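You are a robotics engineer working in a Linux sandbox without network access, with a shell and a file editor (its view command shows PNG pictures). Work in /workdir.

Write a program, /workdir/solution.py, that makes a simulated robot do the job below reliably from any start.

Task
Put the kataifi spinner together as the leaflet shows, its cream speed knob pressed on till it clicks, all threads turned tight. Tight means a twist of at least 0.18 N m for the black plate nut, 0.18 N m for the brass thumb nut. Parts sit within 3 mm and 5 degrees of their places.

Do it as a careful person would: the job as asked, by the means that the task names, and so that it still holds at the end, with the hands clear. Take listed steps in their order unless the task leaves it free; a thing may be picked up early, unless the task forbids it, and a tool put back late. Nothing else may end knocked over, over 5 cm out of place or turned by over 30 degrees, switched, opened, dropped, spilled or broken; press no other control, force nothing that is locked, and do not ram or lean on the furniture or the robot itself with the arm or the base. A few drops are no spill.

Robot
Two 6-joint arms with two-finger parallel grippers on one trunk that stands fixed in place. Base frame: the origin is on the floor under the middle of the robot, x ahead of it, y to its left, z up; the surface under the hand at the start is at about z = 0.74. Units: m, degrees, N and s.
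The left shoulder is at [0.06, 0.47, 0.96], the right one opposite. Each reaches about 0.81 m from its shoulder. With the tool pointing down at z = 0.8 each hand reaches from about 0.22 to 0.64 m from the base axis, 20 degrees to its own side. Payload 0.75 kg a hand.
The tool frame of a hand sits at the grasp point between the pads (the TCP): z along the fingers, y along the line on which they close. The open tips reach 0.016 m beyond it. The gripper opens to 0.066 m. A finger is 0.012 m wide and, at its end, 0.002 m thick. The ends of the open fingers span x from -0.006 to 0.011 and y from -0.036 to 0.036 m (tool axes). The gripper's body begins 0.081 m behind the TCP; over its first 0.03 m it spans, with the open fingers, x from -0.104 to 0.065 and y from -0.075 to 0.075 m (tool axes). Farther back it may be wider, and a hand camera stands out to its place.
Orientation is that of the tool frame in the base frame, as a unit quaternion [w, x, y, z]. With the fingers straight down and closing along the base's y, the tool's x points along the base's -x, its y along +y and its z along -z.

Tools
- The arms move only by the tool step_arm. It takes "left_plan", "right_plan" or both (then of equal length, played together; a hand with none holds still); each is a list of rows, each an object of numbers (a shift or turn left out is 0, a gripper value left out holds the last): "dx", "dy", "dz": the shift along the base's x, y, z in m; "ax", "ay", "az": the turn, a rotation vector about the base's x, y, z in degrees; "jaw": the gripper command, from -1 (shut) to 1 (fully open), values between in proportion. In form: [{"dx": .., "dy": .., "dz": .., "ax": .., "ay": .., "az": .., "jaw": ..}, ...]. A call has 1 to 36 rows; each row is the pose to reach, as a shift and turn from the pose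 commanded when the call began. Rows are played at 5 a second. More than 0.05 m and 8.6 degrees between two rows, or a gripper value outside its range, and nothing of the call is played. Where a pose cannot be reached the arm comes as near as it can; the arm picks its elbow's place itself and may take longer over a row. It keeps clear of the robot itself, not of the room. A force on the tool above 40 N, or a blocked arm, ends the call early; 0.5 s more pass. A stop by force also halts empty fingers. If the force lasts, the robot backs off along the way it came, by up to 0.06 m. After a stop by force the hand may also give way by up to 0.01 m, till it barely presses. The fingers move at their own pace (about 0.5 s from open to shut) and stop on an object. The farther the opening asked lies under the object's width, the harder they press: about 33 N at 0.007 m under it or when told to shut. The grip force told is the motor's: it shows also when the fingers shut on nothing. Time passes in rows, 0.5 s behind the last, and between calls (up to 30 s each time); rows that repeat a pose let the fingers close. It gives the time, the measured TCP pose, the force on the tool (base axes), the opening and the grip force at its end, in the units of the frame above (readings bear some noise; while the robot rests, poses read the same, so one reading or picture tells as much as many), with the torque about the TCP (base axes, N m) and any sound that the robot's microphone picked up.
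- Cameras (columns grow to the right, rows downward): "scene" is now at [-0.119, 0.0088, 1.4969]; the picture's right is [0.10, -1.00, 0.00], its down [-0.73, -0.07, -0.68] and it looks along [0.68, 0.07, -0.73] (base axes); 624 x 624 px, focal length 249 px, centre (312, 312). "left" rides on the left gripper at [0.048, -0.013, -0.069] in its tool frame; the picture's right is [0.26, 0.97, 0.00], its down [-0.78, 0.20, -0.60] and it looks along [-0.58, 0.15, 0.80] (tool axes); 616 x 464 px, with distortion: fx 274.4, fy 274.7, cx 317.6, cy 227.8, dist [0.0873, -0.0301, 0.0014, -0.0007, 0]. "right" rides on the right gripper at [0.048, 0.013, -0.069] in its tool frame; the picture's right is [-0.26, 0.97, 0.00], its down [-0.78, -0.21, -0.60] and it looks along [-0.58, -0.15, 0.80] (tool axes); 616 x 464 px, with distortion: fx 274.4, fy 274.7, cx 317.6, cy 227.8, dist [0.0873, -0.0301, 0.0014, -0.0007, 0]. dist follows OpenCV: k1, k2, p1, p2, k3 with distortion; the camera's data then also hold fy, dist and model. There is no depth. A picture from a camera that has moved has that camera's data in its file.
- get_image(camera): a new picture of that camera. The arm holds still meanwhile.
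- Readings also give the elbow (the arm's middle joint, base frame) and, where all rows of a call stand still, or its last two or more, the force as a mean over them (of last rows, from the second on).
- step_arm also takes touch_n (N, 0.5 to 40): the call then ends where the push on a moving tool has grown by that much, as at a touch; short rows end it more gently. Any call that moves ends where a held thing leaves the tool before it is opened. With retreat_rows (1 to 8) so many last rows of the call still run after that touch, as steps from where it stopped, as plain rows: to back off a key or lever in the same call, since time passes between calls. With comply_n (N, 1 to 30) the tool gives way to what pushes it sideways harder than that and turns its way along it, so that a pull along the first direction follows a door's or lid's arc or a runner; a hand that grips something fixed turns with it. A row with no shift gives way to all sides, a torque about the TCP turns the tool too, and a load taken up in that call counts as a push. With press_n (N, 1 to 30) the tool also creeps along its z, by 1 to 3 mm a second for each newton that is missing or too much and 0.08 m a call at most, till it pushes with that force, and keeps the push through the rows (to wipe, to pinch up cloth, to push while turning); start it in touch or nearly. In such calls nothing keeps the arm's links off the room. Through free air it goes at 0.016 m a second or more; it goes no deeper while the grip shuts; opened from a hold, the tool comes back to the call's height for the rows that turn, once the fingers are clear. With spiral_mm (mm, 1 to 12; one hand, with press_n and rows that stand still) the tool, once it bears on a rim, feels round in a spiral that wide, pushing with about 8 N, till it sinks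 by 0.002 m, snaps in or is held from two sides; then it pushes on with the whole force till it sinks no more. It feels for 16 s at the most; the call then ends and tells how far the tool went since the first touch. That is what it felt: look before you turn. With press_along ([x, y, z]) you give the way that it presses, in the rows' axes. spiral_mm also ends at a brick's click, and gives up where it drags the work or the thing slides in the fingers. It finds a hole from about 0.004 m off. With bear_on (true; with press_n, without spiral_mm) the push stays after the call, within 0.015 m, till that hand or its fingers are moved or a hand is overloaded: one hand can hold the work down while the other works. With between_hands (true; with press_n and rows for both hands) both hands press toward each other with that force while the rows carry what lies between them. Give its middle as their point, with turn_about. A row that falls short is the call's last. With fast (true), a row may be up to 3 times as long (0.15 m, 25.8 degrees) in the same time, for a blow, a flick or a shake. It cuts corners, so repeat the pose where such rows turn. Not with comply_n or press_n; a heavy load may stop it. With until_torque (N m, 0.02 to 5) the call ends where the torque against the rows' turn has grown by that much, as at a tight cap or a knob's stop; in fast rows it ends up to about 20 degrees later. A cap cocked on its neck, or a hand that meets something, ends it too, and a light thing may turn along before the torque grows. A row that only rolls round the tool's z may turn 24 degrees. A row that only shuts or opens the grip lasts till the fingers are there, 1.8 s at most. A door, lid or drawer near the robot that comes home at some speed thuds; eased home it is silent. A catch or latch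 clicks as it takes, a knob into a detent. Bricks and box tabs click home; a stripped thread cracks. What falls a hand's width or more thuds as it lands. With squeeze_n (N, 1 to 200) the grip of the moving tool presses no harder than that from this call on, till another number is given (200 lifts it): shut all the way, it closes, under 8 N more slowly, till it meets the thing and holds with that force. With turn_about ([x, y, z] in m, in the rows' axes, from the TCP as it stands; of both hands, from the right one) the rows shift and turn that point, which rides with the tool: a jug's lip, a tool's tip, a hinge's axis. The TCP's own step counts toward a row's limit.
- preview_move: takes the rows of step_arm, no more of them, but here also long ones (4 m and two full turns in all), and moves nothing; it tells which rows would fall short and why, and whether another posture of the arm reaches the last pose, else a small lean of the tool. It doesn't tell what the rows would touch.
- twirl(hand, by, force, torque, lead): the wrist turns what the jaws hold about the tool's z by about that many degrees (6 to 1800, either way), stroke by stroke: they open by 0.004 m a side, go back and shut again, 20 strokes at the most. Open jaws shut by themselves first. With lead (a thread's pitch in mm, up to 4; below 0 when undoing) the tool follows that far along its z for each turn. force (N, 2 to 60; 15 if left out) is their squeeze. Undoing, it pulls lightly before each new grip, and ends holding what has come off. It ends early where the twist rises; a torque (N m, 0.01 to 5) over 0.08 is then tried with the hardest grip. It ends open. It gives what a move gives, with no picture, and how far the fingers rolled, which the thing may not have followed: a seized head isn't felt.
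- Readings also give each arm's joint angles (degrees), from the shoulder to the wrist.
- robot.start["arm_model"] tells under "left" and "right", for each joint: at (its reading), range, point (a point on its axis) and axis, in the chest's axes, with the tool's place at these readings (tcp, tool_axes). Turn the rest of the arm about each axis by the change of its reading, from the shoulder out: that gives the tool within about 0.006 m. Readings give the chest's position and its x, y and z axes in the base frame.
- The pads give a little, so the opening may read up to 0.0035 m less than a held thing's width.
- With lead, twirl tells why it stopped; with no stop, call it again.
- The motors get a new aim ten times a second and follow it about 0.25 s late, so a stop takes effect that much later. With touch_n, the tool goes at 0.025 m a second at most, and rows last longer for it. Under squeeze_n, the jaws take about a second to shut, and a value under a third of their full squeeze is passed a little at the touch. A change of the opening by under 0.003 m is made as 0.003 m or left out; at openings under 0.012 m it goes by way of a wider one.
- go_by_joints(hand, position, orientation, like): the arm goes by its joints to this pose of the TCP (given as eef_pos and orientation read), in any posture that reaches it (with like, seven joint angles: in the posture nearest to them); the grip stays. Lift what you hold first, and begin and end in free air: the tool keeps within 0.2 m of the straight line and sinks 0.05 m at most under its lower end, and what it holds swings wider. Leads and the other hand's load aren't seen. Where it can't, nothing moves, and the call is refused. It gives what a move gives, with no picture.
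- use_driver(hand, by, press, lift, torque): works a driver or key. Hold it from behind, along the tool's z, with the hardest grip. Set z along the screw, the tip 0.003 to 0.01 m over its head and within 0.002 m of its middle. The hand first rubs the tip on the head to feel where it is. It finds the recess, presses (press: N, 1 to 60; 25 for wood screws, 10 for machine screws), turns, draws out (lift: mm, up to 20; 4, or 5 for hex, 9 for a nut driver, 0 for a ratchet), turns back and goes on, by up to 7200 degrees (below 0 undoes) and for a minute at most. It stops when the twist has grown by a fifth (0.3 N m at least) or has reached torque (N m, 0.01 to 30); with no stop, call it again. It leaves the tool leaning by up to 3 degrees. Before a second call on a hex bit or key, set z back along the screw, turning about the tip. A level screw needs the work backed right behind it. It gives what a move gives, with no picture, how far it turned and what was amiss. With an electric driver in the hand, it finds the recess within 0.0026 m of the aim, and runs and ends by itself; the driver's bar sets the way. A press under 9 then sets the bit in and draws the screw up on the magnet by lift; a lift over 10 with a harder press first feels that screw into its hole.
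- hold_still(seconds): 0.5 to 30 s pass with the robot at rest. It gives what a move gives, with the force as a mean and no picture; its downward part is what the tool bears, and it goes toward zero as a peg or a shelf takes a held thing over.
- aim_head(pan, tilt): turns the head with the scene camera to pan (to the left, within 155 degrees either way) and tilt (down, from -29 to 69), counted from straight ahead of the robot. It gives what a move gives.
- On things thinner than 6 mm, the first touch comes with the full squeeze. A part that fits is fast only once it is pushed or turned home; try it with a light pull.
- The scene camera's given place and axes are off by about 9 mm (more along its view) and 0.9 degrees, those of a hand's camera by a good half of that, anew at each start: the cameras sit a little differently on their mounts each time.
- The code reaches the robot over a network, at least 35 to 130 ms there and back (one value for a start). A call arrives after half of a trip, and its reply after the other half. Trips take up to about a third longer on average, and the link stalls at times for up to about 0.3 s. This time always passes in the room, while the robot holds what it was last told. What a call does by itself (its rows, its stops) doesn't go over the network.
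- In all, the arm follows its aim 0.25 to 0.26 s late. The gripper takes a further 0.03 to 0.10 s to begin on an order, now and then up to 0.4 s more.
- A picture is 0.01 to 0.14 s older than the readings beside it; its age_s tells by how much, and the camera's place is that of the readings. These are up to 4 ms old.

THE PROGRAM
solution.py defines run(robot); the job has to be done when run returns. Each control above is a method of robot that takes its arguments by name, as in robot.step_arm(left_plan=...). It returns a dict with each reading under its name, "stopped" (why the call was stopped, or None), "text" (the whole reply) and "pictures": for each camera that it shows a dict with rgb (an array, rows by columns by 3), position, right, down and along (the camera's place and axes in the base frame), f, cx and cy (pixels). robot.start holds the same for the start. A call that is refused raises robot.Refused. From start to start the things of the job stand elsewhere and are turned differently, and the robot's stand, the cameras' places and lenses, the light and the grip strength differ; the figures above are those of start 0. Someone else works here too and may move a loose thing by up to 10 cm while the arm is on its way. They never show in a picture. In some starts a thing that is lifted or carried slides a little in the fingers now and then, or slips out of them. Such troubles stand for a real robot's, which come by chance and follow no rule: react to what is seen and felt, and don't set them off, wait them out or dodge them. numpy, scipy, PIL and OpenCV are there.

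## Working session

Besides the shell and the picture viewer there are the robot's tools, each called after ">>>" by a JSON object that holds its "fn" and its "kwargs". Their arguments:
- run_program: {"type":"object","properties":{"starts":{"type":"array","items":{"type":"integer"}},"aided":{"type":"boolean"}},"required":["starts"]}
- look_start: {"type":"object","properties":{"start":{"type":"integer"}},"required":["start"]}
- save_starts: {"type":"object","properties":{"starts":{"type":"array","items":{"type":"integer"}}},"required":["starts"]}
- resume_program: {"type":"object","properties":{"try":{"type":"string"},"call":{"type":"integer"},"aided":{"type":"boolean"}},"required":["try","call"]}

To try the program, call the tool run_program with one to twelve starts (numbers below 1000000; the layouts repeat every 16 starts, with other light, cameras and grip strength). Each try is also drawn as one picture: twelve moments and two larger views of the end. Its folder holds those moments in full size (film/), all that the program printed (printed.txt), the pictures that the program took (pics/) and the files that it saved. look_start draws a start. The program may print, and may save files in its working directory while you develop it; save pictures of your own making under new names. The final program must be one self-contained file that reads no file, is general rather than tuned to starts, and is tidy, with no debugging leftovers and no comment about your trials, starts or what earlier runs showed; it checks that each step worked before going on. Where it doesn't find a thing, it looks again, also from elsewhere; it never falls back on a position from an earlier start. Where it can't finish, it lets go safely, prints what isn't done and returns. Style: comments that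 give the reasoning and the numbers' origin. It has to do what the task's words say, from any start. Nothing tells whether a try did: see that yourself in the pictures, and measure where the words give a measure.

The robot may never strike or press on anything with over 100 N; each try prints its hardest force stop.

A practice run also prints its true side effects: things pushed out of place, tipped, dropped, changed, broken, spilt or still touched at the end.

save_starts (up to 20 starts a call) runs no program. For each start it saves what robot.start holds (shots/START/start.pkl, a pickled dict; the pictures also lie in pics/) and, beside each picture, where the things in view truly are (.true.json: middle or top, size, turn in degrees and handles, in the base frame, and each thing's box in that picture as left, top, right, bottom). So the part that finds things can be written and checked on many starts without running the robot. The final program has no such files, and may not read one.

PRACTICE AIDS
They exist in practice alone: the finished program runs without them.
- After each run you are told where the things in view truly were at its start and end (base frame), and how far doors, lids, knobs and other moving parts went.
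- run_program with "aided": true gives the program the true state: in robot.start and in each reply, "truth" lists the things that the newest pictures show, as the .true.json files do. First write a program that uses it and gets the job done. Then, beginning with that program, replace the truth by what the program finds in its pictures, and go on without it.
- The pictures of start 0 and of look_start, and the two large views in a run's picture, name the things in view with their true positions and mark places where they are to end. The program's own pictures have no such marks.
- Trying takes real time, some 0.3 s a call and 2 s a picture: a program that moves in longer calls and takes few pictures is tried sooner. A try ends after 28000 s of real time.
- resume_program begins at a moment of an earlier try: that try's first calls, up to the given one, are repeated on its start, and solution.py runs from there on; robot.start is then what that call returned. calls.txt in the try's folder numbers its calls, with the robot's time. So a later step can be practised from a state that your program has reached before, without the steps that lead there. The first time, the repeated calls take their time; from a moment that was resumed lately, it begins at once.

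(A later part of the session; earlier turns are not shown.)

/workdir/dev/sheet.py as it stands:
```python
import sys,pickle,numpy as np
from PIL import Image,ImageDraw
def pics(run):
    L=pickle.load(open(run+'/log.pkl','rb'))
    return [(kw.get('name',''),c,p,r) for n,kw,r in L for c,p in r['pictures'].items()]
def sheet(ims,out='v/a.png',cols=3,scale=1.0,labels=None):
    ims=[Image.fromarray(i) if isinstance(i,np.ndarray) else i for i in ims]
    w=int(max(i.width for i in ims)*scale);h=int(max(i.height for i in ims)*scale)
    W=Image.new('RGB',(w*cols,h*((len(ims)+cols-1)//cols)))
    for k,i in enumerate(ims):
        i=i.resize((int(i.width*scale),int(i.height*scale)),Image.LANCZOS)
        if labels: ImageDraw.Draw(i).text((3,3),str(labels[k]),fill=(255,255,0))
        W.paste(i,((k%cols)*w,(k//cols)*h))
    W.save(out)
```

```bash
cd /workdir; ls dev runs; cat dev/lib1.py
```

```text
dev:
armfit.py
boxcal.py
bundle.py
dev
eng0.py
fing.py
fingfit.py
kin0.py
lib0.py
lib1.py
mounts.pkl
ov.py
runs
sheet.py
shots
t.py
v

runs:
002_start5
003_start0
004_start0
005_start0
005_start10
005_start5
import numpy as np, pickle, time, cv2
def rx(a): c,s=np.cos(np.radians(a)),np.sin(np.radians(a)); return np.array([[1,0,0],[0,c,-s],[0,s,c]])
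def ry(a): c,s=np.cos(np.radians(a)),np.sin(np.radians(a)); return np.array([[c,0,s],[0,1,0],[-s,0,c]])
def rz(a): c,s=np.cos(np.radians(a)),np.sin(np.radians(a)); return np.array([[c,-s,0],[s,c,0],[0,0,1]])
def rexp(v): return cv2.Rodrigues(np.radians(np.asarray(v,float)))[0]
from scipy.spatial.transform import Rotation
def rlog(R): return Rotation.from_matrix(R).as_rotvec(degrees=True)
def q2R(q): return Rotation.from_quat([q[1],q[2],q[3],q[0]]).as_matrix()
def pose(p=(0,0,0),R=np.eye(3)):
    T=np.eye(4);T[:3,:3]=R;T[:3,3]=p;return T
def inv(T): return pose(-T[:3,:3].T@T[:3,3],T[:3,:3].T)
DOWN=np.diag([-1.,1,-1])
SIDE={'left':1,'right':-1}
HAND=0.1997
def shoulder(h): return np.array([.06,.47*SIDE[h],.96])
def fk(h,a):
    R=rz(a[0])@ry(a[1]); p=shoulder(h)+R@[.06,0,.3]
    R=R@ry(a[2]); p=p+.3*R[:,2]
    R=R@rz(a[3])@ry(a[4])@rz(a[5])
    return pose(p+HAND*R[:,2],R)
UP=np.hypot(.06,.3); UPA=np.degrees(np.arctan2(.06,.3))
def ik(h,T):
    w=T[:3,3]-HAND*T[:3,2]-shoulder(h); d=np.linalg.norm(w)
    c=(d*d-UP*UP-.09)/(2*UP*.3)
    if abs(c)>1: return None
    bend=np.arccos(c)
    a0=np.degrees(np.arctan2(w[1],w[0]))
    a1=np.degrees(np.arctan2(np.hypot(w[0],w[1]),w[2])-np.arctan2(.3*np.sin(bend),UP+.3*np.cos(bend)))-UPA
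    a2=np.degrees(bend)+UPA
    M=(rz(a0)@ry(a1+a2)).T@T[:3,:3]
    return np.array([a0,a1,a2,np.degrees(np.arctan2(M[1,2],M[0,2])),np.degrees(np.arccos(np.clip(M[2,2],-1,1))),np.degrees(np.arctan2(M[2,1],-M[2,0]))])
def okj(a): return a is not None and a[1]<66 and 35<a[2]<165 and abs(a[3])<150 and 20<a[4]<120 and abs(a[5])<170
class Bot:
    def __init__(s,robot):
        s.r=robot; s.last=robot.start; s.log=[('start',{},robot.start,{})]
        s.cmd={h:s.pose(h) for h in SIDE}
    def pose(s,h): return pose(s.last[h+'_eef_pos'],q2R(s.last[h+'_orientation']))
    def call(s,name,**kw):
        r=getattr(s.r,name)(**kw)
        if 'left_eef_pos' in r: s.last=r
        s.log.append((name,kw,r,dict(s.cmd))); return r
    def rows(s,h,Ts,jaw=None,**kw):
        C=s.cmd[h]
        rows=[dict(zip(('dx','dy','dz','ax','ay','az'),map(float,np.r_[T[:3,3]-C[:3,3],rlog(T[:3,:3]@C[:3,:3].T)]))) for T in Ts]
        if jaw is not None:
            for r in rows: r['jaw']=jaw
        s.cmd[h]=Ts[-1]
        r=s.call('step_arm',**{h+'_plan':rows},**kw)
        ex=[l for l in r['text'].split('\n') if not any(l.startswith(k) for k in ('left_','right_','chest','head','clock','left joints','right joints'))]
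        if ex: print(r['clock'],ex)
        if r['stopped']: s.cmd[h]=s.pose(h)
        return r
    def gojoints(s,h,a,jaw=None,k=1,**kw):
        a0=ik(h,s.cmd[h]); n=1
        while True:
            Ts=[fk(h,a0+(a-a0)*i/n) for i in range(n+1)]
            if all(np.linalg.norm(A[:3,3]-B[:3,3])<.045*k and np.linalg.norm(rlog(A[:3,:3]@B[:3,:3].T))<8.3*k for A,B in zip(Ts,Ts[1:])): break
            n+=1
        for i in range(1,n+1,18): r=s.rows(h,Ts[i:i+18],jaw,**kw,**({'fast':True} if k>1 else {}))
        return r
    def go(s,h,T,jaw=None,**kw): return s.gojoints(h,ik(h,T),jaw,**kw)
    def look(s,c): return s.call('get_image',camera=c)
    def save(s): pickle.dump(s.log,open('log.pkl','wb'))
```

```bash
cd /workdir; cat dev/eng0.py; cat dev/fing.py; cat dev/bundle.py
```

```text
import sys,pickle; sys.path.insert(0,'dev')
from lib1 import *
from sheet import sheet
X,Y,Z=np.eye(3)
def unit(v): return v/np.linalg.norm(v,axis=-1,keepdims=True)
def apply(T,P): return P@T[:3,:3].T+T[:3,3]
def twist(x): return pose(x[:3],cv2.Rodrigues(np.asarray(x[3:],float))[0])
class Shape:
    def __init__(s): s.m=[]; s.solids=[]
    def add(s,P,T,A,B,r=0,tag=''):
        P=np.atleast_2d(P); o=np.ones((len(P),1))
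        s.m.append((np.c_[P,o*T,o*A,o*B,o*r],[tag]*len(P))); s.M=np.concatenate([m[0] for m in s.m]); s.tags=np.concatenate([m[1] for m in s.m])
    def line(s,p,q,A,B,r=0,tag='',n=12):
        p,q=np.array(p,float),np.array(q,float); f=(np.arange(n)[:,None]+.5)/n
        s.add(p+f*(q-p),unit(q-p),A,B,r,tag)
    def box(s,lo,hi,r=0,tag='',n=(24,12,3),foot=True,solid=True):
        lo,hi=np.array(lo,float),np.array(hi,float); E=np.eye(3)
        for k in range(3):
            i,j=(k+1)%3,(k+2)%3
            for a in(-1,1):
                for b in(-1,1):
                    A,B=a*E[i],b*E[j]; low=A[2]+B[2]<0
                    if low and not foot: continue
                    c=(lo+hi)/2+(A+B)*((hi-lo)/2-r); d=E[k]*((hi-lo)[k]/2-r-.001)
                    s.line(c-d,c+d,A,B,r,tag+'foot' if low else tag,n[k])
        N=np.r_[E,-E]
        if r: N=np.r_[N,[unit(a*E[k]*u+b*E[k-1]*w) for k in range(3) for a in(-1,1) for b in(-1,1) for u,w in((1,2),(2,1))]]
        if solid: s.solids.append((N,N@(lo+hi)/2+np.abs(N)@((hi-lo)/2-r)+r))
    def rim(s,rad,z,at=(0,0),up=1,r=0,tag='',n=24,out=1):
        t=(np.arange(n)+.5)*2*np.pi/n; u=np.c_[np.cos(t),np.sin(t),0*t]
        s.add(u*(rad-r)+[*at,z-up*r],np.cross(Z,u),up*Z,u if out>0 else up*Z-.01*u,r,tag)
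    def side(s,rad,z0,z1,at=(0,0),tag='',n=6):
        for A,B in((X,Y),(Y,-X),(-X,-Y),(-Y,X)): s.line([*at,z0],[*at,z1],A,B,rad,tag,n)
    def drum(s,rad,z0,z1,at=(0,0)):
        t=np.arange(16)*np.pi/8; u=np.c_[np.cos(t),np.sin(t),0*t]
        s.solids.append((np.r_[u,[Z,-Z]],np.r_[u@[*at,0]+rad*.98,z1,-z0]))
    def square(s,a,z,tag='hole'):
        for u in(X,Y,-X,-Y):
            v=np.cross(Z,u); s.line(z*Z+u*a/2-v*a*.35,z*Z+u*a/2+v*a*.35,Z,Z-.01*u,0,tag,5)
    def outline(s,eye):
        P,T,A,B,r=s.M[:,:3],s.M[:,3:6],s.M[:,6:9],s.M[:,9:12],s.M[:,12]
        v=eye-P; a=(A*v).sum(1); b=(B*v).sum(1)
        vp=v-T*(v*T).sum(1,keepdims=True); d=np.linalg.norm(vp,axis=1)+1e-9
        n=np.cross(T,vp)/d[:,None]; sg=np.sign((n*(A+B)).sum(1)+1e-12)
        flat=(A*B).sum(1)>.9
        sg[flat]=np.sign((n*(B-A)).sum(1))[flat]
        n*=sg[:,None]; k=np.minimum(r/d,.99)[:,None]
        Q=P+r[:,None]*(n*np.sqrt(1-k*k)+vp/d[:,None]*k)
        sil=a*b<0
        return Q,T,n,sil|((r==0)&(a>0)&(b>0)),sil
def hidden(eye,P,solids,shrink=.0008):
    h=np.zeros(len(P),bool)
    for N,d in solids:
        e=N@eye-d+shrink; q=P@N.T-d+shrink
        with np.errstate(all='ignore'): t=e/(e-q)
        t0=np.where((e>0)&(q<e),t,0).max(1); t1=np.where((q>0)&(q>e),t,1).min(1)
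        h|=(t0<t1)&~((e>0)&(q>0)).any(1)
    return h
def moved(solids,T): return [(N@T[:3,:3].T,d+N@T[:3,:3].T@T[:3,3]) for N,d in solids]
class View:
    def __init__(s,p):
        s.p=p; s.rgb=p['rgb']; s.img=cv2.GaussianBlur(p['rgb'].astype(np.float32),(0,0),.6)
        s.K=np.array([[p['f'],0,p['cx']],[0,p.get('fy',p['f']),p['cy']],[0,0,1]]); s.dist=np.array(p.get('dist',[0]*5),float)
        s.read=pose(p['position'],np.c_[p['right'],p['down'],p['along']]); u,_,v=np.linalg.svd(s.read[:3,:3]); s.read[:3,:3]=u@v
        s.block=np.zeros(s.rgb.shape[:2],np.uint8)
    def px(s,U):
        z=np.maximum(U[:,2],1e-4); x=U[:,0]/z; y=U[:,1]/z; r=np.minimum(x*x+y*y,2.6)
        k1,k2,p1,p2,_=s.dist; f=1+k1*r+k2*r*r
        return np.c_[s.K[0,0]*(x*f+2*p1*x*y+p2*(r+2*x*x))+s.K[0,2],s.K[1,1]*(y*f+p1*(r+2*y*y)+2*p2*x*y)+s.K[1,2]]
    def norm(s,px): return cv2.undistortPointsIter(np.array(px,float).reshape(-1,1,2),s.K,s.dist,None,None,(3,20,1e-9)).reshape(-1,2)
    def sample(s,img,q,inter=cv2.INTER_LINEAR): q=q.astype(np.float32); return cv2.remap(img,q[...,0],q[...,1],inter,borderMode=cv2.BORDER_REPLICATE)
    def search(s,U,T,O,reach,judge=None):
        """U,T,O: points, tangents, outward in camera axes. returns ok, normal, found, strength"""
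        p=s.px(U); t=unit(s.px(U+1e-4*T)-p+1e-12); n=np.c_[-t[:,1],t[:,0]]
        n*=np.sign(((s.px(U+1e-4*O)-p)*n).sum(1)+1e-15)[:,None]
        k=np.arange(-reach-3,reach+3.1,.5); q=p[:,None]+k[None,:,None]*n[:,None]
        prof=sum(s.sample(s.img,q+a*t[:,None]) for a in(-1,0,1))/3
        H,W=s.block.shape
        bad=(s.sample(s.block,q,cv2.INTER_NEAREST)>0)|(q[...,0]<2)|(q[...,1]<2)|(q[...,0]>W-3)|(q[...,1]>H-3)
        g=np.linalg.norm(prof[:,7:-5]-prof[:,5:-7],axis=2); ins,out=prof[:,1:-11],prof[:,11:-1]
        w=g*(1-.5*(k[6:-6]/reach)**2)*~(bad[:,1:-11]|bad[:,11:-1])
        if judge: w=w*judge(ins,out)
        w[:,1:-1]*=(g[:,1:-1]>=g[:,2:])&(g[:,1:-1]>g[:,:-2]); w[:,0]=w[:,-1]=0
        j=np.clip(w.argmax(1),1,w.shape[1]-2); i=np.arange(len(p))
        a,b,c=g[i,j-1],g[i,j],g[i,j+1]; off=k[6:-6][j]+.25*(a-c)/np.minimum(a-2*b+c,-1e-6)
        ok=(w[i,j]>2.5)&~bad[:,len(k)//2]
        f=p+np.clip(off,-reach,reach)[:,None]*n; x=s.norm(f); tt=unit(s.norm(f+t)-x); nn=np.c_[-tt[:,1],tt[:,0]]; nn*=np.sign((nn*n).sum(1))[:,None]
        return ok,nn,x,w[i,j],f
def chroma(c):
    l=np.log(c+6.); return l[...,0]-l[...,1],l[...,2]-l[...,1],l.mean(-1)
def sig(x): return 1/(1+np.exp(-np.clip(x,-30,30)))
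def teal(c): u,v,l=chroma(c); return sig((-.15-u)/.04)
def measure(view,CT,shape,solids,reach,only=None):
    """CT: object in camera. solids in camera axes"""
    eye=inv(CT)[:3,3]; Q,T,n,vis,sil=shape.outline(eye)
    U=apply(CT,Q); vis&=(U[:,2]>.015)&(np.hypot(U[:,0],U[:,1])<1.5*U[:,2])
    if only is not None: vis&=np.isin(shape.tags,only)
    i=np.flatnonzero(vis); i=i[~hidden(np.zeros(3),U[i],solids)]
    if not len(i): return i,np.zeros((0,2)),np.zeros((0,2)),np.zeros(0),np.zeros((0,2))
    tags=shape.tags[i][:,None]
    def judge(a,b):
        w=np.ones(a.shape[:2])
        w=np.where((tags=='teal')|(tags=='tealfoot'),teal(a)*(1-teal(b)),w)
        w=np.where(tags=='hole',b.sum(-1)<a.sum(-1),w)
        w=np.where(tags=='dark',b.sum(-1)>1.2*a.sum(-1),w)
        w=np.where(tags=='copper',sig((chroma(a)[0]-chroma(b)[0]-.1)/.04),w)
        w=np.where(tags=='pale',sig((chroma(a)[1]-chroma(b)[1]-.05)/.03),w)
        return w
    R=CT[:3,:3]; ok,nn,x,w,f=view.search(U[i],T[i]@R.T,n[i]@R.T,reach,judge)
    return i[ok],nn[ok],x[ok],w[ok],f[ok]
def resid(U,nn,x,f=274.4):
    r=f*((U[:,:2]/U[:,2:]-x)*nn).sum(1)
    Jp=f*np.c_[nn/U[:,2:],-(nn*U[:,:2]).sum(1)/U[:,2]**2]
    return r,Jp
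def drawshape(im,view,CT,shape,solids,col=(255,0,255),k=1):
    Q,T,n,vis,sil=shape.outline(inv(CT)[:3,3]); U=apply(CT,Q); vis&=(U[:,2]>.015)&(np.hypot(U[:,0],U[:,1])<1.5*U[:,2])
    U=U[vis]; U=U[~hidden(np.zeros(3),U,solids)]
    for p in view.px(U): cv2.circle(im,tuple((((p+.5)*k-.5)*16).astype(int)),int(12*max(1,k*.5)),col,-1,cv2.LINE_AA,4)
from eng0 import *
from scipy.optimize import least_squares
MOUNT={h:pose([.0478,-.0126*s,-.069],np.array([[.256*s,-.7757,-.5769],[.9667,.2054*s,.1528*s],[0,-.5967,.8024]])) for h,s in SIDE.items()}
for h in MOUNT: u,_,v=np.linalg.svd(MOUNT[h][:3,:3]); MOUNT[h][:3,:3]=u@v
if __name__=='__main__':
  L=pickle.load(open(f'runs/005_start0/log.pkl','rb'))
  p=[r['pictures']['left'] for n,kw,r,c in L if n=='get_image' and kw['camera']=='left'][-4]
  v=View(p); M=MOUNT['left']
  for y,pts in((-.033,[(230,132),(230,162),(66,464),(100,212),(203,179),(40,464)]),(.033,[(432.5,183),(421,209),(490,464),(615,300),(451,234),(525,464)])):
    d=np.c_[v.norm(pts),np.ones(len(pts))]@M[:3,:3].T
    print((M[:3,3]+d*((y-M[1,3])/d[:,1])[:,None]).round(4))
from fing import *
from scipy.spatial import ConvexHull
np.set_printoptions(suppress=True,linewidth=170)
def hull(P): e=np.unique(ConvexHull(P).equations.round(9),axis=0); return e[:,:3],-e[:,3]
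def fingerpts(o,s):
    m=np.array([1,s,1])
    a=np.array([[x,y,.016] for x in(-.0021,.0077) for y in(0,.0025)]+[[x,y,-.045] for x in(-.024,.0205) for y in(.004,.029)])
    b=np.array([[x,y,z] for x,z in((.015,-.036),(.03,-.041),(.039,-.052),(.039,-.08),(-.035,-.08),(-.024,-.045)) for y in(.002,.034)])
    return [(q+[0,o/2,0])*m for q in(a,b)]
def fingers(o,grow=.001): return [(N,d+grow) for s in(-1,1) for N,d in map(hull,fingerpts(o,s))]
def blockmask(v,M,o):
    m=np.zeros(v.rgb.shape[:2],np.uint8)
    g=np.stack(np.meshgrid(np.arange(0,616,4),np.arange(0,464,4)),-1).reshape(-1,2)+1.5
    d=np.c_[v.norm(g),np.ones(len(g))]*.3
    h=hidden(M[:3,3],apply(M,d),fingers(o),0).reshape(116,154).astype(np.uint8)
    return cv2.dilate(cv2.resize(h,(616,464),interpolation=cv2.INTER_NEAREST),np.ones((3,3),np.uint8))
PAR=dict(bl=.32,bw=.21,bh=.045,br=.005,px=.14,pr=.004,ph=.151,wx=.128,wy=-.072,wr=.01,wz=.046,sa=.01,sz=.081,st=.095,
 barl=.31,barw=.04,bart=.01,bx=.14,bxr=.005,n1=.04,n2=.0625,n3=.085,nr=.0043,
 hl=.31,hw=.052,ht=.01,hb=.2,hh=.056,hwall=.004,hx=.14,hxr=.005,
 plr=.105,plt=.004,por=.015,poh=.022,poa=.011,hur=.022,huh=.014,hua=.011)
def shapes(p):
    g=type('o',(),p); S={}
    s=S['spinner base']=Shape(); s.box([-g.bl/2,-g.bw/2,0],[g.bl/2,g.bw/2,g.bh],g.br,'teal',(30,20,3))
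    for x in(-g.px,g.px): s.side(g.pr,g.bh+.04,g.ph-.003,(x,0),n=12); s.rim(g.pr,g.ph,(x,0),r=.0012,n=10); s.drum(g.pr,g.bh,g.ph,(x,0))
    s.rim(g.wr,g.wz,(g.wx,g.wy),n=20); s.drum(.003,g.bh,.06,(g.wx,g.wy))
    s.box([-g.sa/2,-g.sa/2,g.bh],[g.sa/2,g.sa/2,g.sz],0,'',(3,3,6),foot=False); s.side(g.pr,g.sz+.002,g.st-.002,n=4); s.rim(g.pr,g.st,r=.0012,n=10); s.drum(g.pr,g.sz,g.st)
    s=S['nozzle bar']=Shape(); s.box([-g.barl/2,-g.barw/2,0],[g.barl/2,g.barw/2,g.bart],0,'',(24,6,1))
    for k in(-1,1):
        s.rim(g.bxr,g.bart,(k*g.bx,0),tag='hole',n=10,out=-1)
        for x in(g.n1,g.n2,g.n3): s.rim(g.nr,g.bart,(k*x,0),tag='hole',n=10,out=-1)
    s=S['white batter hopper']=Shape()
    s.box([-g.hb/2,-g.hw/2,g.ht],[g.hb/2,g.hw/2,g.hh],0,'',(20,6,4),foot=False); s.solids.append(Shape.__new__(Shape) and (np.r_[np.eye(3),-np.eye(3)],np.array([g.hl/2,g.hw/2,g.ht,g.hl/2,g.hw/2,0])))
    for k in(-1,1):
        s.rim(g.hxr,g.ht,(k*g.hx,0),tag='hole',n=10,out=-1)
        s.line([k*g.hl/2,-g.hw*.45,g.ht],[k*g.hl/2,g.hw*.45,g.ht],Z,k*X,n=6)
        s.line([k*(g.hb/2-g.hwall),-g.hw*.38,g.hh],[k*(g.hb/2-g.hwall),g.hw*.38,g.hh],Z,Z-.01*k*X,tag='hole',n=6)
        s.line([-.09,k*(g.hw/2-g.hwall),g.hh],[.09,k*(g.hw/2-g.hwall),g.hh],Z,Z-.01*k*Y,tag='hole',n=16)
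        for j in(-1,1): s.line([k*.105,j*g.hw/2,g.ht],[k*.15,j*g.hw/2,g.ht],Z,j*Y,n=6)
    s=S['copper hot plate']=Shape(); s.rim(g.plr,g.plt,r=.001,tag='copper',n=60); s.drum(g.plr,0,g.plt); s.drum(g.por,0,g.poh); s.square(g.poa,g.poh); s.side(g.por,.008,g.poh-.002,n=3); s.rim(g.por,g.poh,r=.0006,n=16)
    s=S['black drive hub']=Shape(); s.rim(g.hur,g.huh,tag='dark',n=24); s.drum(g.hur,0,g.huh); s.square(g.hua,g.huh,''); s.side(g.hur,.003,g.huh-.001,tag='dark',n=3)
    return S
def load(run,st):
    L=pickle.load(open(run+'/log.pkl','rb')); E=pickle.load(open('mounts.pkl','rb')); V=[]; obj={}
    for n,kw,r,c in L:
        for t in r['truth']:
            if t['name'] in ('spinner base','nozzle bar','white batter hopper','copper hot plate','black drive hub'): obj.setdefault(t['name'],np.array([*t['centre'][:2],np.radians(t['yaw'])]))
        if 'left_eef_pos' in r: last=r
        if n=='get_image' and kw['camera']!='scene':
            h=kw['camera']; v=View(r['pictures'][h]); v.h=h; v.last=last; v.cmd=c[h]; v.o=last[h+'_opening']
            if v.o<.06: continue
            v.M=MOUNT[h]@twist(E[st,h]); v.block=blockmask(v,v.M,v.o); v.tool=v.read@inv(MOUNT[h]); v.C=v.tool@v.M; V.append(v)
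    return V,obj
def opose(o): return pose([o[0],o[1],.74],rz(np.degrees(o[2])))
def coarse(v,S,obj):
    ims=cv2.resize(v.img,(154,116),interpolation=cv2.INTER_AREA); u,_,l=chroma(ims)
    free=cv2.resize(v.block,(154,116),interpolation=cv2.INTER_NEAREST)==0
    g=np.stack(np.meshgrid(np.arange(0,616,8),np.arange(0,464,8)),-1).reshape(-1,2)+1.5
    w=((teal(ims)-.5)*free)[::2,::2].ravel(); k=w!=0; d=np.c_[v.norm(g),np.ones(len(g))][k]; w=w[k]
    B=opose(obj['spinner base']); best=(-1e9,)
    for a in np.stack(np.meshgrid(*[np.arange(-7.5,7.6,1.5)]*3),-1).reshape(-1,3):
        C=v.tool@pose(R=rexp(a))@v.M; T=inv(B)@C; D=d@T[:3,:3].T
        t0=(np.array([-.16,-.105,0])-T[:3,3])/D; t1=(np.array([.16,.105,.045])-T[:3,3])/D
        hit=np.maximum(np.minimum(t0,t1).max(1),0)<np.maximum(t0,t1).min(1)
        sc=w[hit].sum()-.05*(a@a)
        if sc>best[0]: best=(sc,C)
    v.C=best[1]
def solve(sets,par,reach,free=(),only=None,its=3):
    S=shapes(par); D=[]
    for V,obj in sets:
        for v in V:
            solids=[s for n in obj for s in moved(S[n].solids,inv(v.C)@opose(obj[n]))]
            v.D={n:measure(v,inv(v.C)@opose(obj[n]),S[n],solids,reach,only) for n in obj}
    nv=sum(len(V) for V,o in sets); no=sum(len(o) for V,o in sets); N=6*nv+3*no+len(free)
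    for it in range(its):
        S=shapes(par); dS=[shapes({**par,k:par[k]+1e-5}) for k in free]
        H=np.zeros((N,N)); g=np.zeros(N); iv=0; io=6*nv; allr=[]
        for V,obj in sets:
            for v in V:
                v.H=np.zeros((6,6)); v.n=0; v.r=[]
                for k,n in enumerate(obj):
                    i,nn,x,w,f=v.D[n]
                    if not len(i): continue
                    CT=inv(v.C)@opose(obj[n]); eye=inv(CT)[:3,3]; Q=S[n].outline(eye)[0][i]; U=apply(CT,Q)
                    r,Jp=resid(U,nn,x); Jc=-np.c_[Jp,np.cross(U,Jp)]; Jw=Jp@v.C[:3,:3].T; Jo=Jp@CT[:3,:3]
                    J=np.c_[Jc,Jw[:,:2],np.cross(Q,Jo)[:,2]]
                    if free: J=np.c_[J,np.array([((s[n].outline(eye)[0][i]-Q)*Jo).sum(1)/1e-5 for s in dS]).T]
                    c=max(.35,reach/5); W=1/(1+(r/c)**2)**2/c**2*np.minimum(1,w/15)*np.where(np.char.endswith(S[n].tags[i],'foot'),.02 if reach<8 else .3,1)
                    idx=np.r_[6*iv:6*iv+6,io+3*k:io+3*k+3,N-len(free):N]
                    H[np.ix_(idx,idx)]+=J.T@(W[:,None]*J); g[idx]+=J.T@(W*r); allr.append(r); v.H+=Jc.T@(W[:,None]*Jc); v.n+=(np.abs(r)<.7).sum(); v.r.append(r)
                H[6*iv:6*iv+6,6*iv:6*iv+6]+=np.diag(1/np.r_[[.003]*3,[.02]*3]**2); iv+=1
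            for k,n in enumerate(obj):
                H[io+3*k:io+3*k+3,io+3*k:io+3*k+3]+=np.eye(3)*(1e14 if n=='spinner base' or reach>6 else 1e4)
            io+=3*len(obj)
        for k in range(len(free)): H[N-1-k,N-1-k]+=1e6
        d=-np.linalg.solve(H,g); iv=0; io=6*nv
        for V,obj in sets:
            for v in V: v.C=v.C@twist(d[6*iv:6*iv+6]); iv+=1
            for k,n in enumerate(obj): obj[n]=obj[n]+d[io+3*k:io+3*k+3]
            io+=3*len(obj)
        for k,n in enumerate(free): par[n]+=d[N-len(free)+k]
    allr=np.concatenate(allr); print(reach,len(allr),np.median(np.abs(allr)).round(3))
def show(v,obj,par,k=1):
    S=shapes(par); im=cv2.resize((255*(v.rgb/255)**.8).astype(np.uint8),None,fx=k,fy=k,interpolation=cv2.INTER_CUBIC)
    solids=[s for n in obj for s in moved(S[n].solids,inv(v.C)@opose(obj[n]))]+moved(fingers(v.o),inv(v.M))
    for n in obj: drawshape(im,v,inv(v.C)@opose(obj[n]),S[n],solids,k=k)
    c,_=cv2.findContours(v.block,cv2.RETR_LIST,cv2.CHAIN_APPROX_NONE); cv2.drawContours(im,[q*k for q in c],-1,(0,255,0),1)
    return im
if __name__=='__main__':
    sets=[load(f'runs/005_start{st}',st) for st in(0,5,10)]; par=dict(PAR)
    for V,obj in sets:
        for v in V: coarse(v,None,obj)
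    for reach in(16,10,6): solve(sets,par,reach,only=['teal','tealfoot','copper','dark'])
    for reach in(5,4,4): solve(sets,par,reach,free=['bh','wx','wy','px','n1','n2','n3','bx','hx','wr'])
    fr=[k for k in par if k not in('bl','br','wz')]
    for reach in(3,2,2): solve(sets,par,reach,free=fr)
    print({k:round(float(v)*1e3,2) for k,v in par.items()})
    pickle.dump((sets,par),open('/tmp/b1.pkl','wb'))
    V,obj=sets[0]; sheet([show(V[i],obj,par) for i in (0,4,8,12,16,20,27,33,40)])
```

```bash
cd /workdir; cat dev/fingfit.py; cat dev/armfit.py; cat dev/sheet.py; cat shots/0/pics/000_scene.true.json | head -c 5000; ls start0/pics
```

```text
from fing import *
def lines(P):
    xb0,xb1,xa0,zt,yc0,xc0,xc1,yc1,yb0,yb1=P
    return [((xb0,yb0,zt),(xb1,yb1,-.045),-X,22),((xb0,yb0,zt),(xa0,yb0,zt),Z,5),((xc0,yc0,zt),(xc1,yc1,-.03),X+Y,22)]
def pts(P,o):
    Q=[];T=[];O=[]
    for s in(-1,1):
        for p,q,out,n in lines(P):
            f=np.linspace(.25,.75,n)[:,None] if n<10 else np.linspace(.06,1,n)[:,None]
            p,q=np.array(p),np.array(q); m=np.array([1,s,1])
            Q.append((p+f*(q-p)+[0,o/2,0])*m); T.append(np.tile(unit(q-p)*m,(n,1))); O.append(np.tile(out*m,(n,1)))
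    return np.concatenate(Q),np.concatenate(T),np.concatenate(O)
cams=[]
for st in (0,5,10):
    L=pickle.load(open(f'runs/005_start{st}/log.pkl','rb'))
    for h in SIDE:
        V=[(View(r['pictures'][h]),L[i-1][2][h+'_opening']) for i,(n,kw,r,c) in enumerate(L) if n=='get_image' and kw['camera']==h and L[i-1][0]=='step_arm']
        cams.append((h,V[:2],st))
for st in range(16):
    if st in(0,5,10): continue
    d=pickle.load(open(f'shots/{st}/start.pkl','rb'))
    for h in SIDE: cams.append((h,[(View(d['pictures'][h]),.066)],st))
P=np.array([-.006,-.008,.006,.016,.002,.006,.02,.018,0,0]); P0=P.copy()
E=np.zeros((len(cams),6))
def judge(a,b): return (b.sum(-1)>1.25*a.sum(-1))*sig((85-a.max(-1))/8)*sig((b.max(-1)-55)/8)
for it,reach in enumerate([40,30,20,12,8,5,3,3,3]):
    D=[]
    for c,(h,V,st) in enumerate(cams):
        CT=inv(MOUNT[h]@twist(E[c]))
        for v,o in V:
            Q,T,O=pts(P,o); R=CT[:3,:3]
            ok,nn,x,w,f=v.search(apply(CT,Q),T@R.T,O@R.T,reach,judge); D.append((c,o,ok,nn,x))
    def res(z):
        p=z[:10];e=z[10:].reshape(-1,6)
        out=[]
        for c,o,ok,nn,x in D:
            r=resid(apply(inv(MOUNT[cams[c][0]]@twist(e[c])),pts(p,o)[0]),nn,x)[0][ok]
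            k=max(.4,reach/6); out.append(np.sign(r)*np.sqrt(np.log1p((r/k)**2)))
        return np.concatenate(out+[(e/np.r_[[.003]*3,[.005]*3]).ravel(),(p-P0)/np.array([1,10,10,.1,10,10,10,10,.1,10])*1e3])
    s=least_squares(res,np.r_[P,E.ravel()],x_scale=.001,max_nfev=8)
    P=s.x[:10];E=s.x[10:].reshape(-1,6); print(reach,(P*1e3).round(2),np.median(np.abs(s.fun)))
for c,(h,V,st) in enumerate(cams): print(st,h,(E[c,:3]*1e3).round(1),np.degrees(E[c,3:]).round(2))
print(E.mean(0),E.std(0))
pickle.dump({(st,h):E[c] for c,(h,V,st) in enumerate(cams)},open('dev/mounts.pkl','wb'))
ims=[]
for c in (0,1,3,9):
  h,V,st=cams[c]
  for v,o in V:
    im=(255*(v.rgb/255)**.6).astype(np.uint8)
    for p in v.px(apply(inv(MOUNT[h]@twist(E[c])),pts(P,o)[0])): cv2.circle(im,tuple((p*16).astype(int)),16,(255,0,255),-1,cv2.LINE_AA,4)
    ims.append(im)
sheet(ims[:6])
from bundle import *
from scipy.optimize import least_squares
def frames(h,a):
    S=shoulder(h); R0=rz(a[0]); R1=R0@ry(a[1]); E=S+R1@[.06,0,.3]; R2=R1@ry(a[2]); W=E+.3*R2[:,2]; R3=R2@rz(a[3]); R4=R3@ry(a[4]); R5=R4@rz(a[5])
    return np.array([S,S,E,W,W,W]),np.array([Z,R0[:,1],R0[:,1],R2[:,2],R3[:,1],R4[:,2]]),pose(W+HAND*R5[:,2],R5)
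def grav(h,a):
    P,A,T=frames(h,a); S,E,W=P[0],P[2],P[3]
    ms=[(.8,S+.7*(E-S),1),(.75,E+.5*(W-E),2),(.12,W-.1*(W-E),3),(1.1,W+.09*T[:3,2]-.005*T[:3,0],5)]
    return np.array([sum(np.cross(c-P[j],-9.81*m*Z)@A[j] for m,c,k in ms if k>=j) for j in range(6)])
def logpose(T): return np.r_[T[:3,3],np.radians(rlog(T[:3,:3]))]
def model(v,x):
    a=v.a+x[:6]+x[6:12]*v.g+x[12:18]*v.s
    return twist(x[24:30]*[1e-3,1e-3,1e-3,.01745,.01745,.01745])@fk(v.h,a)@v.M@twist(x[18:24]*[1e-3,1e-3,1e-3,.01745,.01745,.01745])
def prep(v):
    v.a=ik(v.h,v.tool); v.g=grav(v.h,v.a); v.e=ik(v.h,v.cmd)-v.a; v.s=np.tanh(v.e/.15)
    r=np.concatenate(v.r); v.q=np.mean(np.abs(r)<.6)
def fit(V,sig,floor=(.0004,.001)):
    Ws=[np.linalg.cholesky(np.linalg.inv(np.linalg.inv(v.H)*4+np.diag(np.repeat(floor,3)**2))).T for v in V]
    def res(x): return np.concatenate([W@logpose(inv(v.C)@model(v,x)) for v,W in zip(V,Ws)]+[x/sig])
    s=least_squares(res,np.zeros(30),loss='soft_l1'); return s.x,s.cost
def sigs(sag=1,lash=1e-3,mount=1,root=1e-3): return np.r_[[10]*6,[sag]*6,[lash]*6,np.array([.5,.5,.5,.2,.2,.2])*mount,np.array([1,1,1,.3,.3,.3])*root]
if __name__=='__main__':
    sets,par=pickle.load(open('/tmp/b1.pkl','rb')); par.update(bh=.05,wz=.051)
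    for rnd in range(2):
        for V,obj in sets:
            for v in V: prep(v)
            for h in SIDE:
                G=[v for v in V if v.h==h and v.q>.72 and v.n>100]; x,c=fit(G,sigs(.1),(.001,.003))
                for v in V:
                    if v.h==h and (v.q<.75 or v.n<100): v.C=model(v,x)
        for reach in(5,3): solve(sets,par,reach,free=['wx','wy','wz','wr'])
        for reach in(2,2): solve(sets,par,reach,free=[k for k in par if k not in('px',)])
    print({k:round(float(v)*1e3,2) for k,v in par.items()})
    pickle.dump((sets,par),open('/tmp/b2.pkl','wb'))
import sys,pickle,numpy as np
from PIL import Image,ImageDraw
def pics(run):
    L=pickle.load(open(run+'/log.pkl','rb'))
    return [(kw.get('name',''),c,p,r) for n,kw,r in L for c,p in r['pictures'].items()]
def sheet(ims,out='v/a.png',cols=3,scale=1.0,labels=None):
    ims=[Image.fromarray(i) if isinstance(i,np.ndarray) else i for i in ims]
    w=int(max(i.width for i in ims)*scale);h=int(max(i.height for i in ims)*scale)
    W=Image.new('RGB',(w*cols,h*((len(ims)+cols-1)//cols)))
    for k,i in enumerate(ims):
        i=i.resize((int(i.width*scale),int(i.height*scale)),Image.LANCZOS)
        if labels: ImageDraw.Draw(i).text((3,3),str(labels[k]),fill=(255,255,0))
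        W.paste(i,((k%cols)*w,(k//cols)*h))
    W.save(out)
{"time_s": 0.0, "things": [{"name": "spinner base", "centre": [0.529, 0.078, 0.815], "size": [0.32, 0.21, 0.151], "yaw": -91.0, "tilt": 0, "foot_top_z": [0.74, 0.891], "box": [259, 292, 351, 347]}, {"name": "black drive hub", "centre": [0.455, 0.285, 0.747], "size": [0.044, 0.044, 0.014], "yaw": -165.0, "tilt": 0, "foot_top_z": [0.74, 0.754], "box": [244, 324, 256, 336]}, {"name": "copper hot plate", "centre": [0.605, 0.478, 0.751], "size": [0.21, 0.21, 0.022], "yaw": -58.0, "tilt": 0, "foot_top_z": [0.74, 0.762], "box": [188, 282, 241, 317]}, {"name": "spacer sleeve", "centre": [0.371, 0.412, 0.771], "size": [0.022, 0.022, 0.062], "yaw": 9.0, "tilt": 0, "foot_top_z": [0.74, 0.802], "box": [200, 333, 212, 349]}, {"name": "spacer sleeve", "centre": [0.315, 0.268, 0.771], "size": [0.022, 0.022, 0.062], "yaw": -144.0, "tilt": 0, "foot_top_z": [0.74, 0.802], "box": [237, 351, 247, 367]}, {"name": "brass nozzle", "centre": [0.378, 0.272, 0.745], "size": [0.014, 0.014, 0.048], "yaw": -7.0, "tilt": 82, "foot_top_z": [0.734, 0.757], "box": [242, 346, 255, 350]}, {"name": "brass nozzle", "centre": [0.292, 0.445, 0.746], "size": [0.014, 0.014, 0.048], "yaw": -168.0, "tilt": 82, "foot_top_z": [0.735, 0.756], "box": [181, 361, 197, 366]}, {"name": "brass nozzle", "centre": [0.38, 0.174, 0.746], "size": [0.014, 0.014, 0.048], "yaw": -171.0, "tilt": 82, "foot_top_z": [0.735, 0.756]}, {"name": "brass nozzle", "centre": [0.403, 0.348, 0.746], "size": [0.014, 0.014, 0.048], "yaw": -87.0, "tilt": 82, "foot_top_z": [0.735, 0.756], "box": [225, 335, 232, 346]}, {"name": "brass nozzle", "centre": [0.381, 0.112, 0.746], "size": [0.014, 0.014, 0.048], "yaw": 23.0, "tilt": 82, "foot_top_z": [0.735, 0.756]}, {"name": "brass nozzle", "centre":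 [0.287, 0.08, 0.746], "size": [0.014, 0.014, 0.048], "yaw": -125.0, "tilt": 82, "foot_top_z": [0.735, 0.756], "box": [292, 372, 303, 382]}, {"name": "nozzle bar", "centre": [0.476, -0.137, 0.745], "size": [0.31, 0.04, 0.01], "yaw": -4.0, "tilt": 0, "foot_top_z": [0.74, 0.75], "box": [355, 306, 371, 376]}, {"name": "white batter hopper", "centre": [0.496, -0.22, 0.768], "size": [0.31, 0.052, 0.056], "yaw": 2.0, "tilt": 0, "foot_top_z": [0.74, 0.796], "box": [376, 303, 402, 373]}, {"name": "hopper lid", "centre": [0.49, -0.295, 0.754], "size": [0.2, 0.052, 0.028], "yaw": 0.0, "tilt": 0, "foot_top_z": [0.74, 0.768], "box": [397, 317, 419, 362]}, {"name": "black plate nut", "centre": [0.388, 0.524, 0.749], "size": [0.03, 0.03, 0.018], "yaw": -156.0, "tilt": 0, "foot_top_z": [0.74, 0.758], "box": [175, 333, 185, 342]}, {"name": "brass thumb nut", "centre": [0.412, -0.373, 0.752], "size": [0.027, 0.027, 0.024], "yaw": -113.0, "tilt": 0, "foot_top_z": [0.74, 0.764], "box": [429, 352, 439, 362]}]}000_left.json
000_left.png
000_right.json
000_right.png
000_scene.json
000_scene.png
```

View /workdir/start0/pics/000_scene.png

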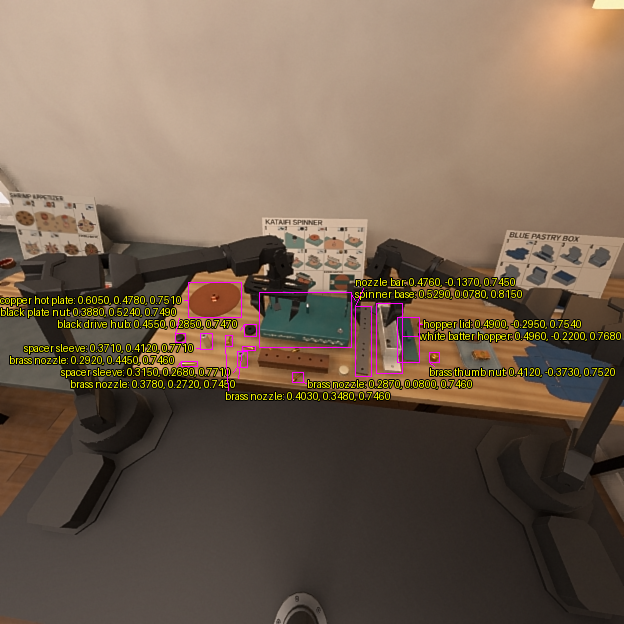

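```bash
cd /workdir/dev; python -c "
from sheet import *
P=pics('runs/004_start0')
print(len(P),[p[1] for p in P])
sheet([p[2]['rgb'] for p in P if p[1]!='scene'][:20],cols=4,scale=.8,labels=list(range(20)))
sheet([p[2]['rgb'] for p in P if p[1]!='scene'][20:],out='v/b.png',cols=4,scale=.8,labels=list(range(20,50)))
"
```

```text
39 ['left', 'left', 'left', 'left', 'left', 'left', 'left', 'left', 'left', 'left', 'left', 'left', 'left', 'left', 'left', 'left', 'left', 'left', 'left', 'left', 'left', 'left', 'right', 'right', 'right', 'right', 'right', 'right', 'right', 'right', 'right', 'right', 'right', 'right', 'right', 'right', 'right', 'right', 'scene']
```

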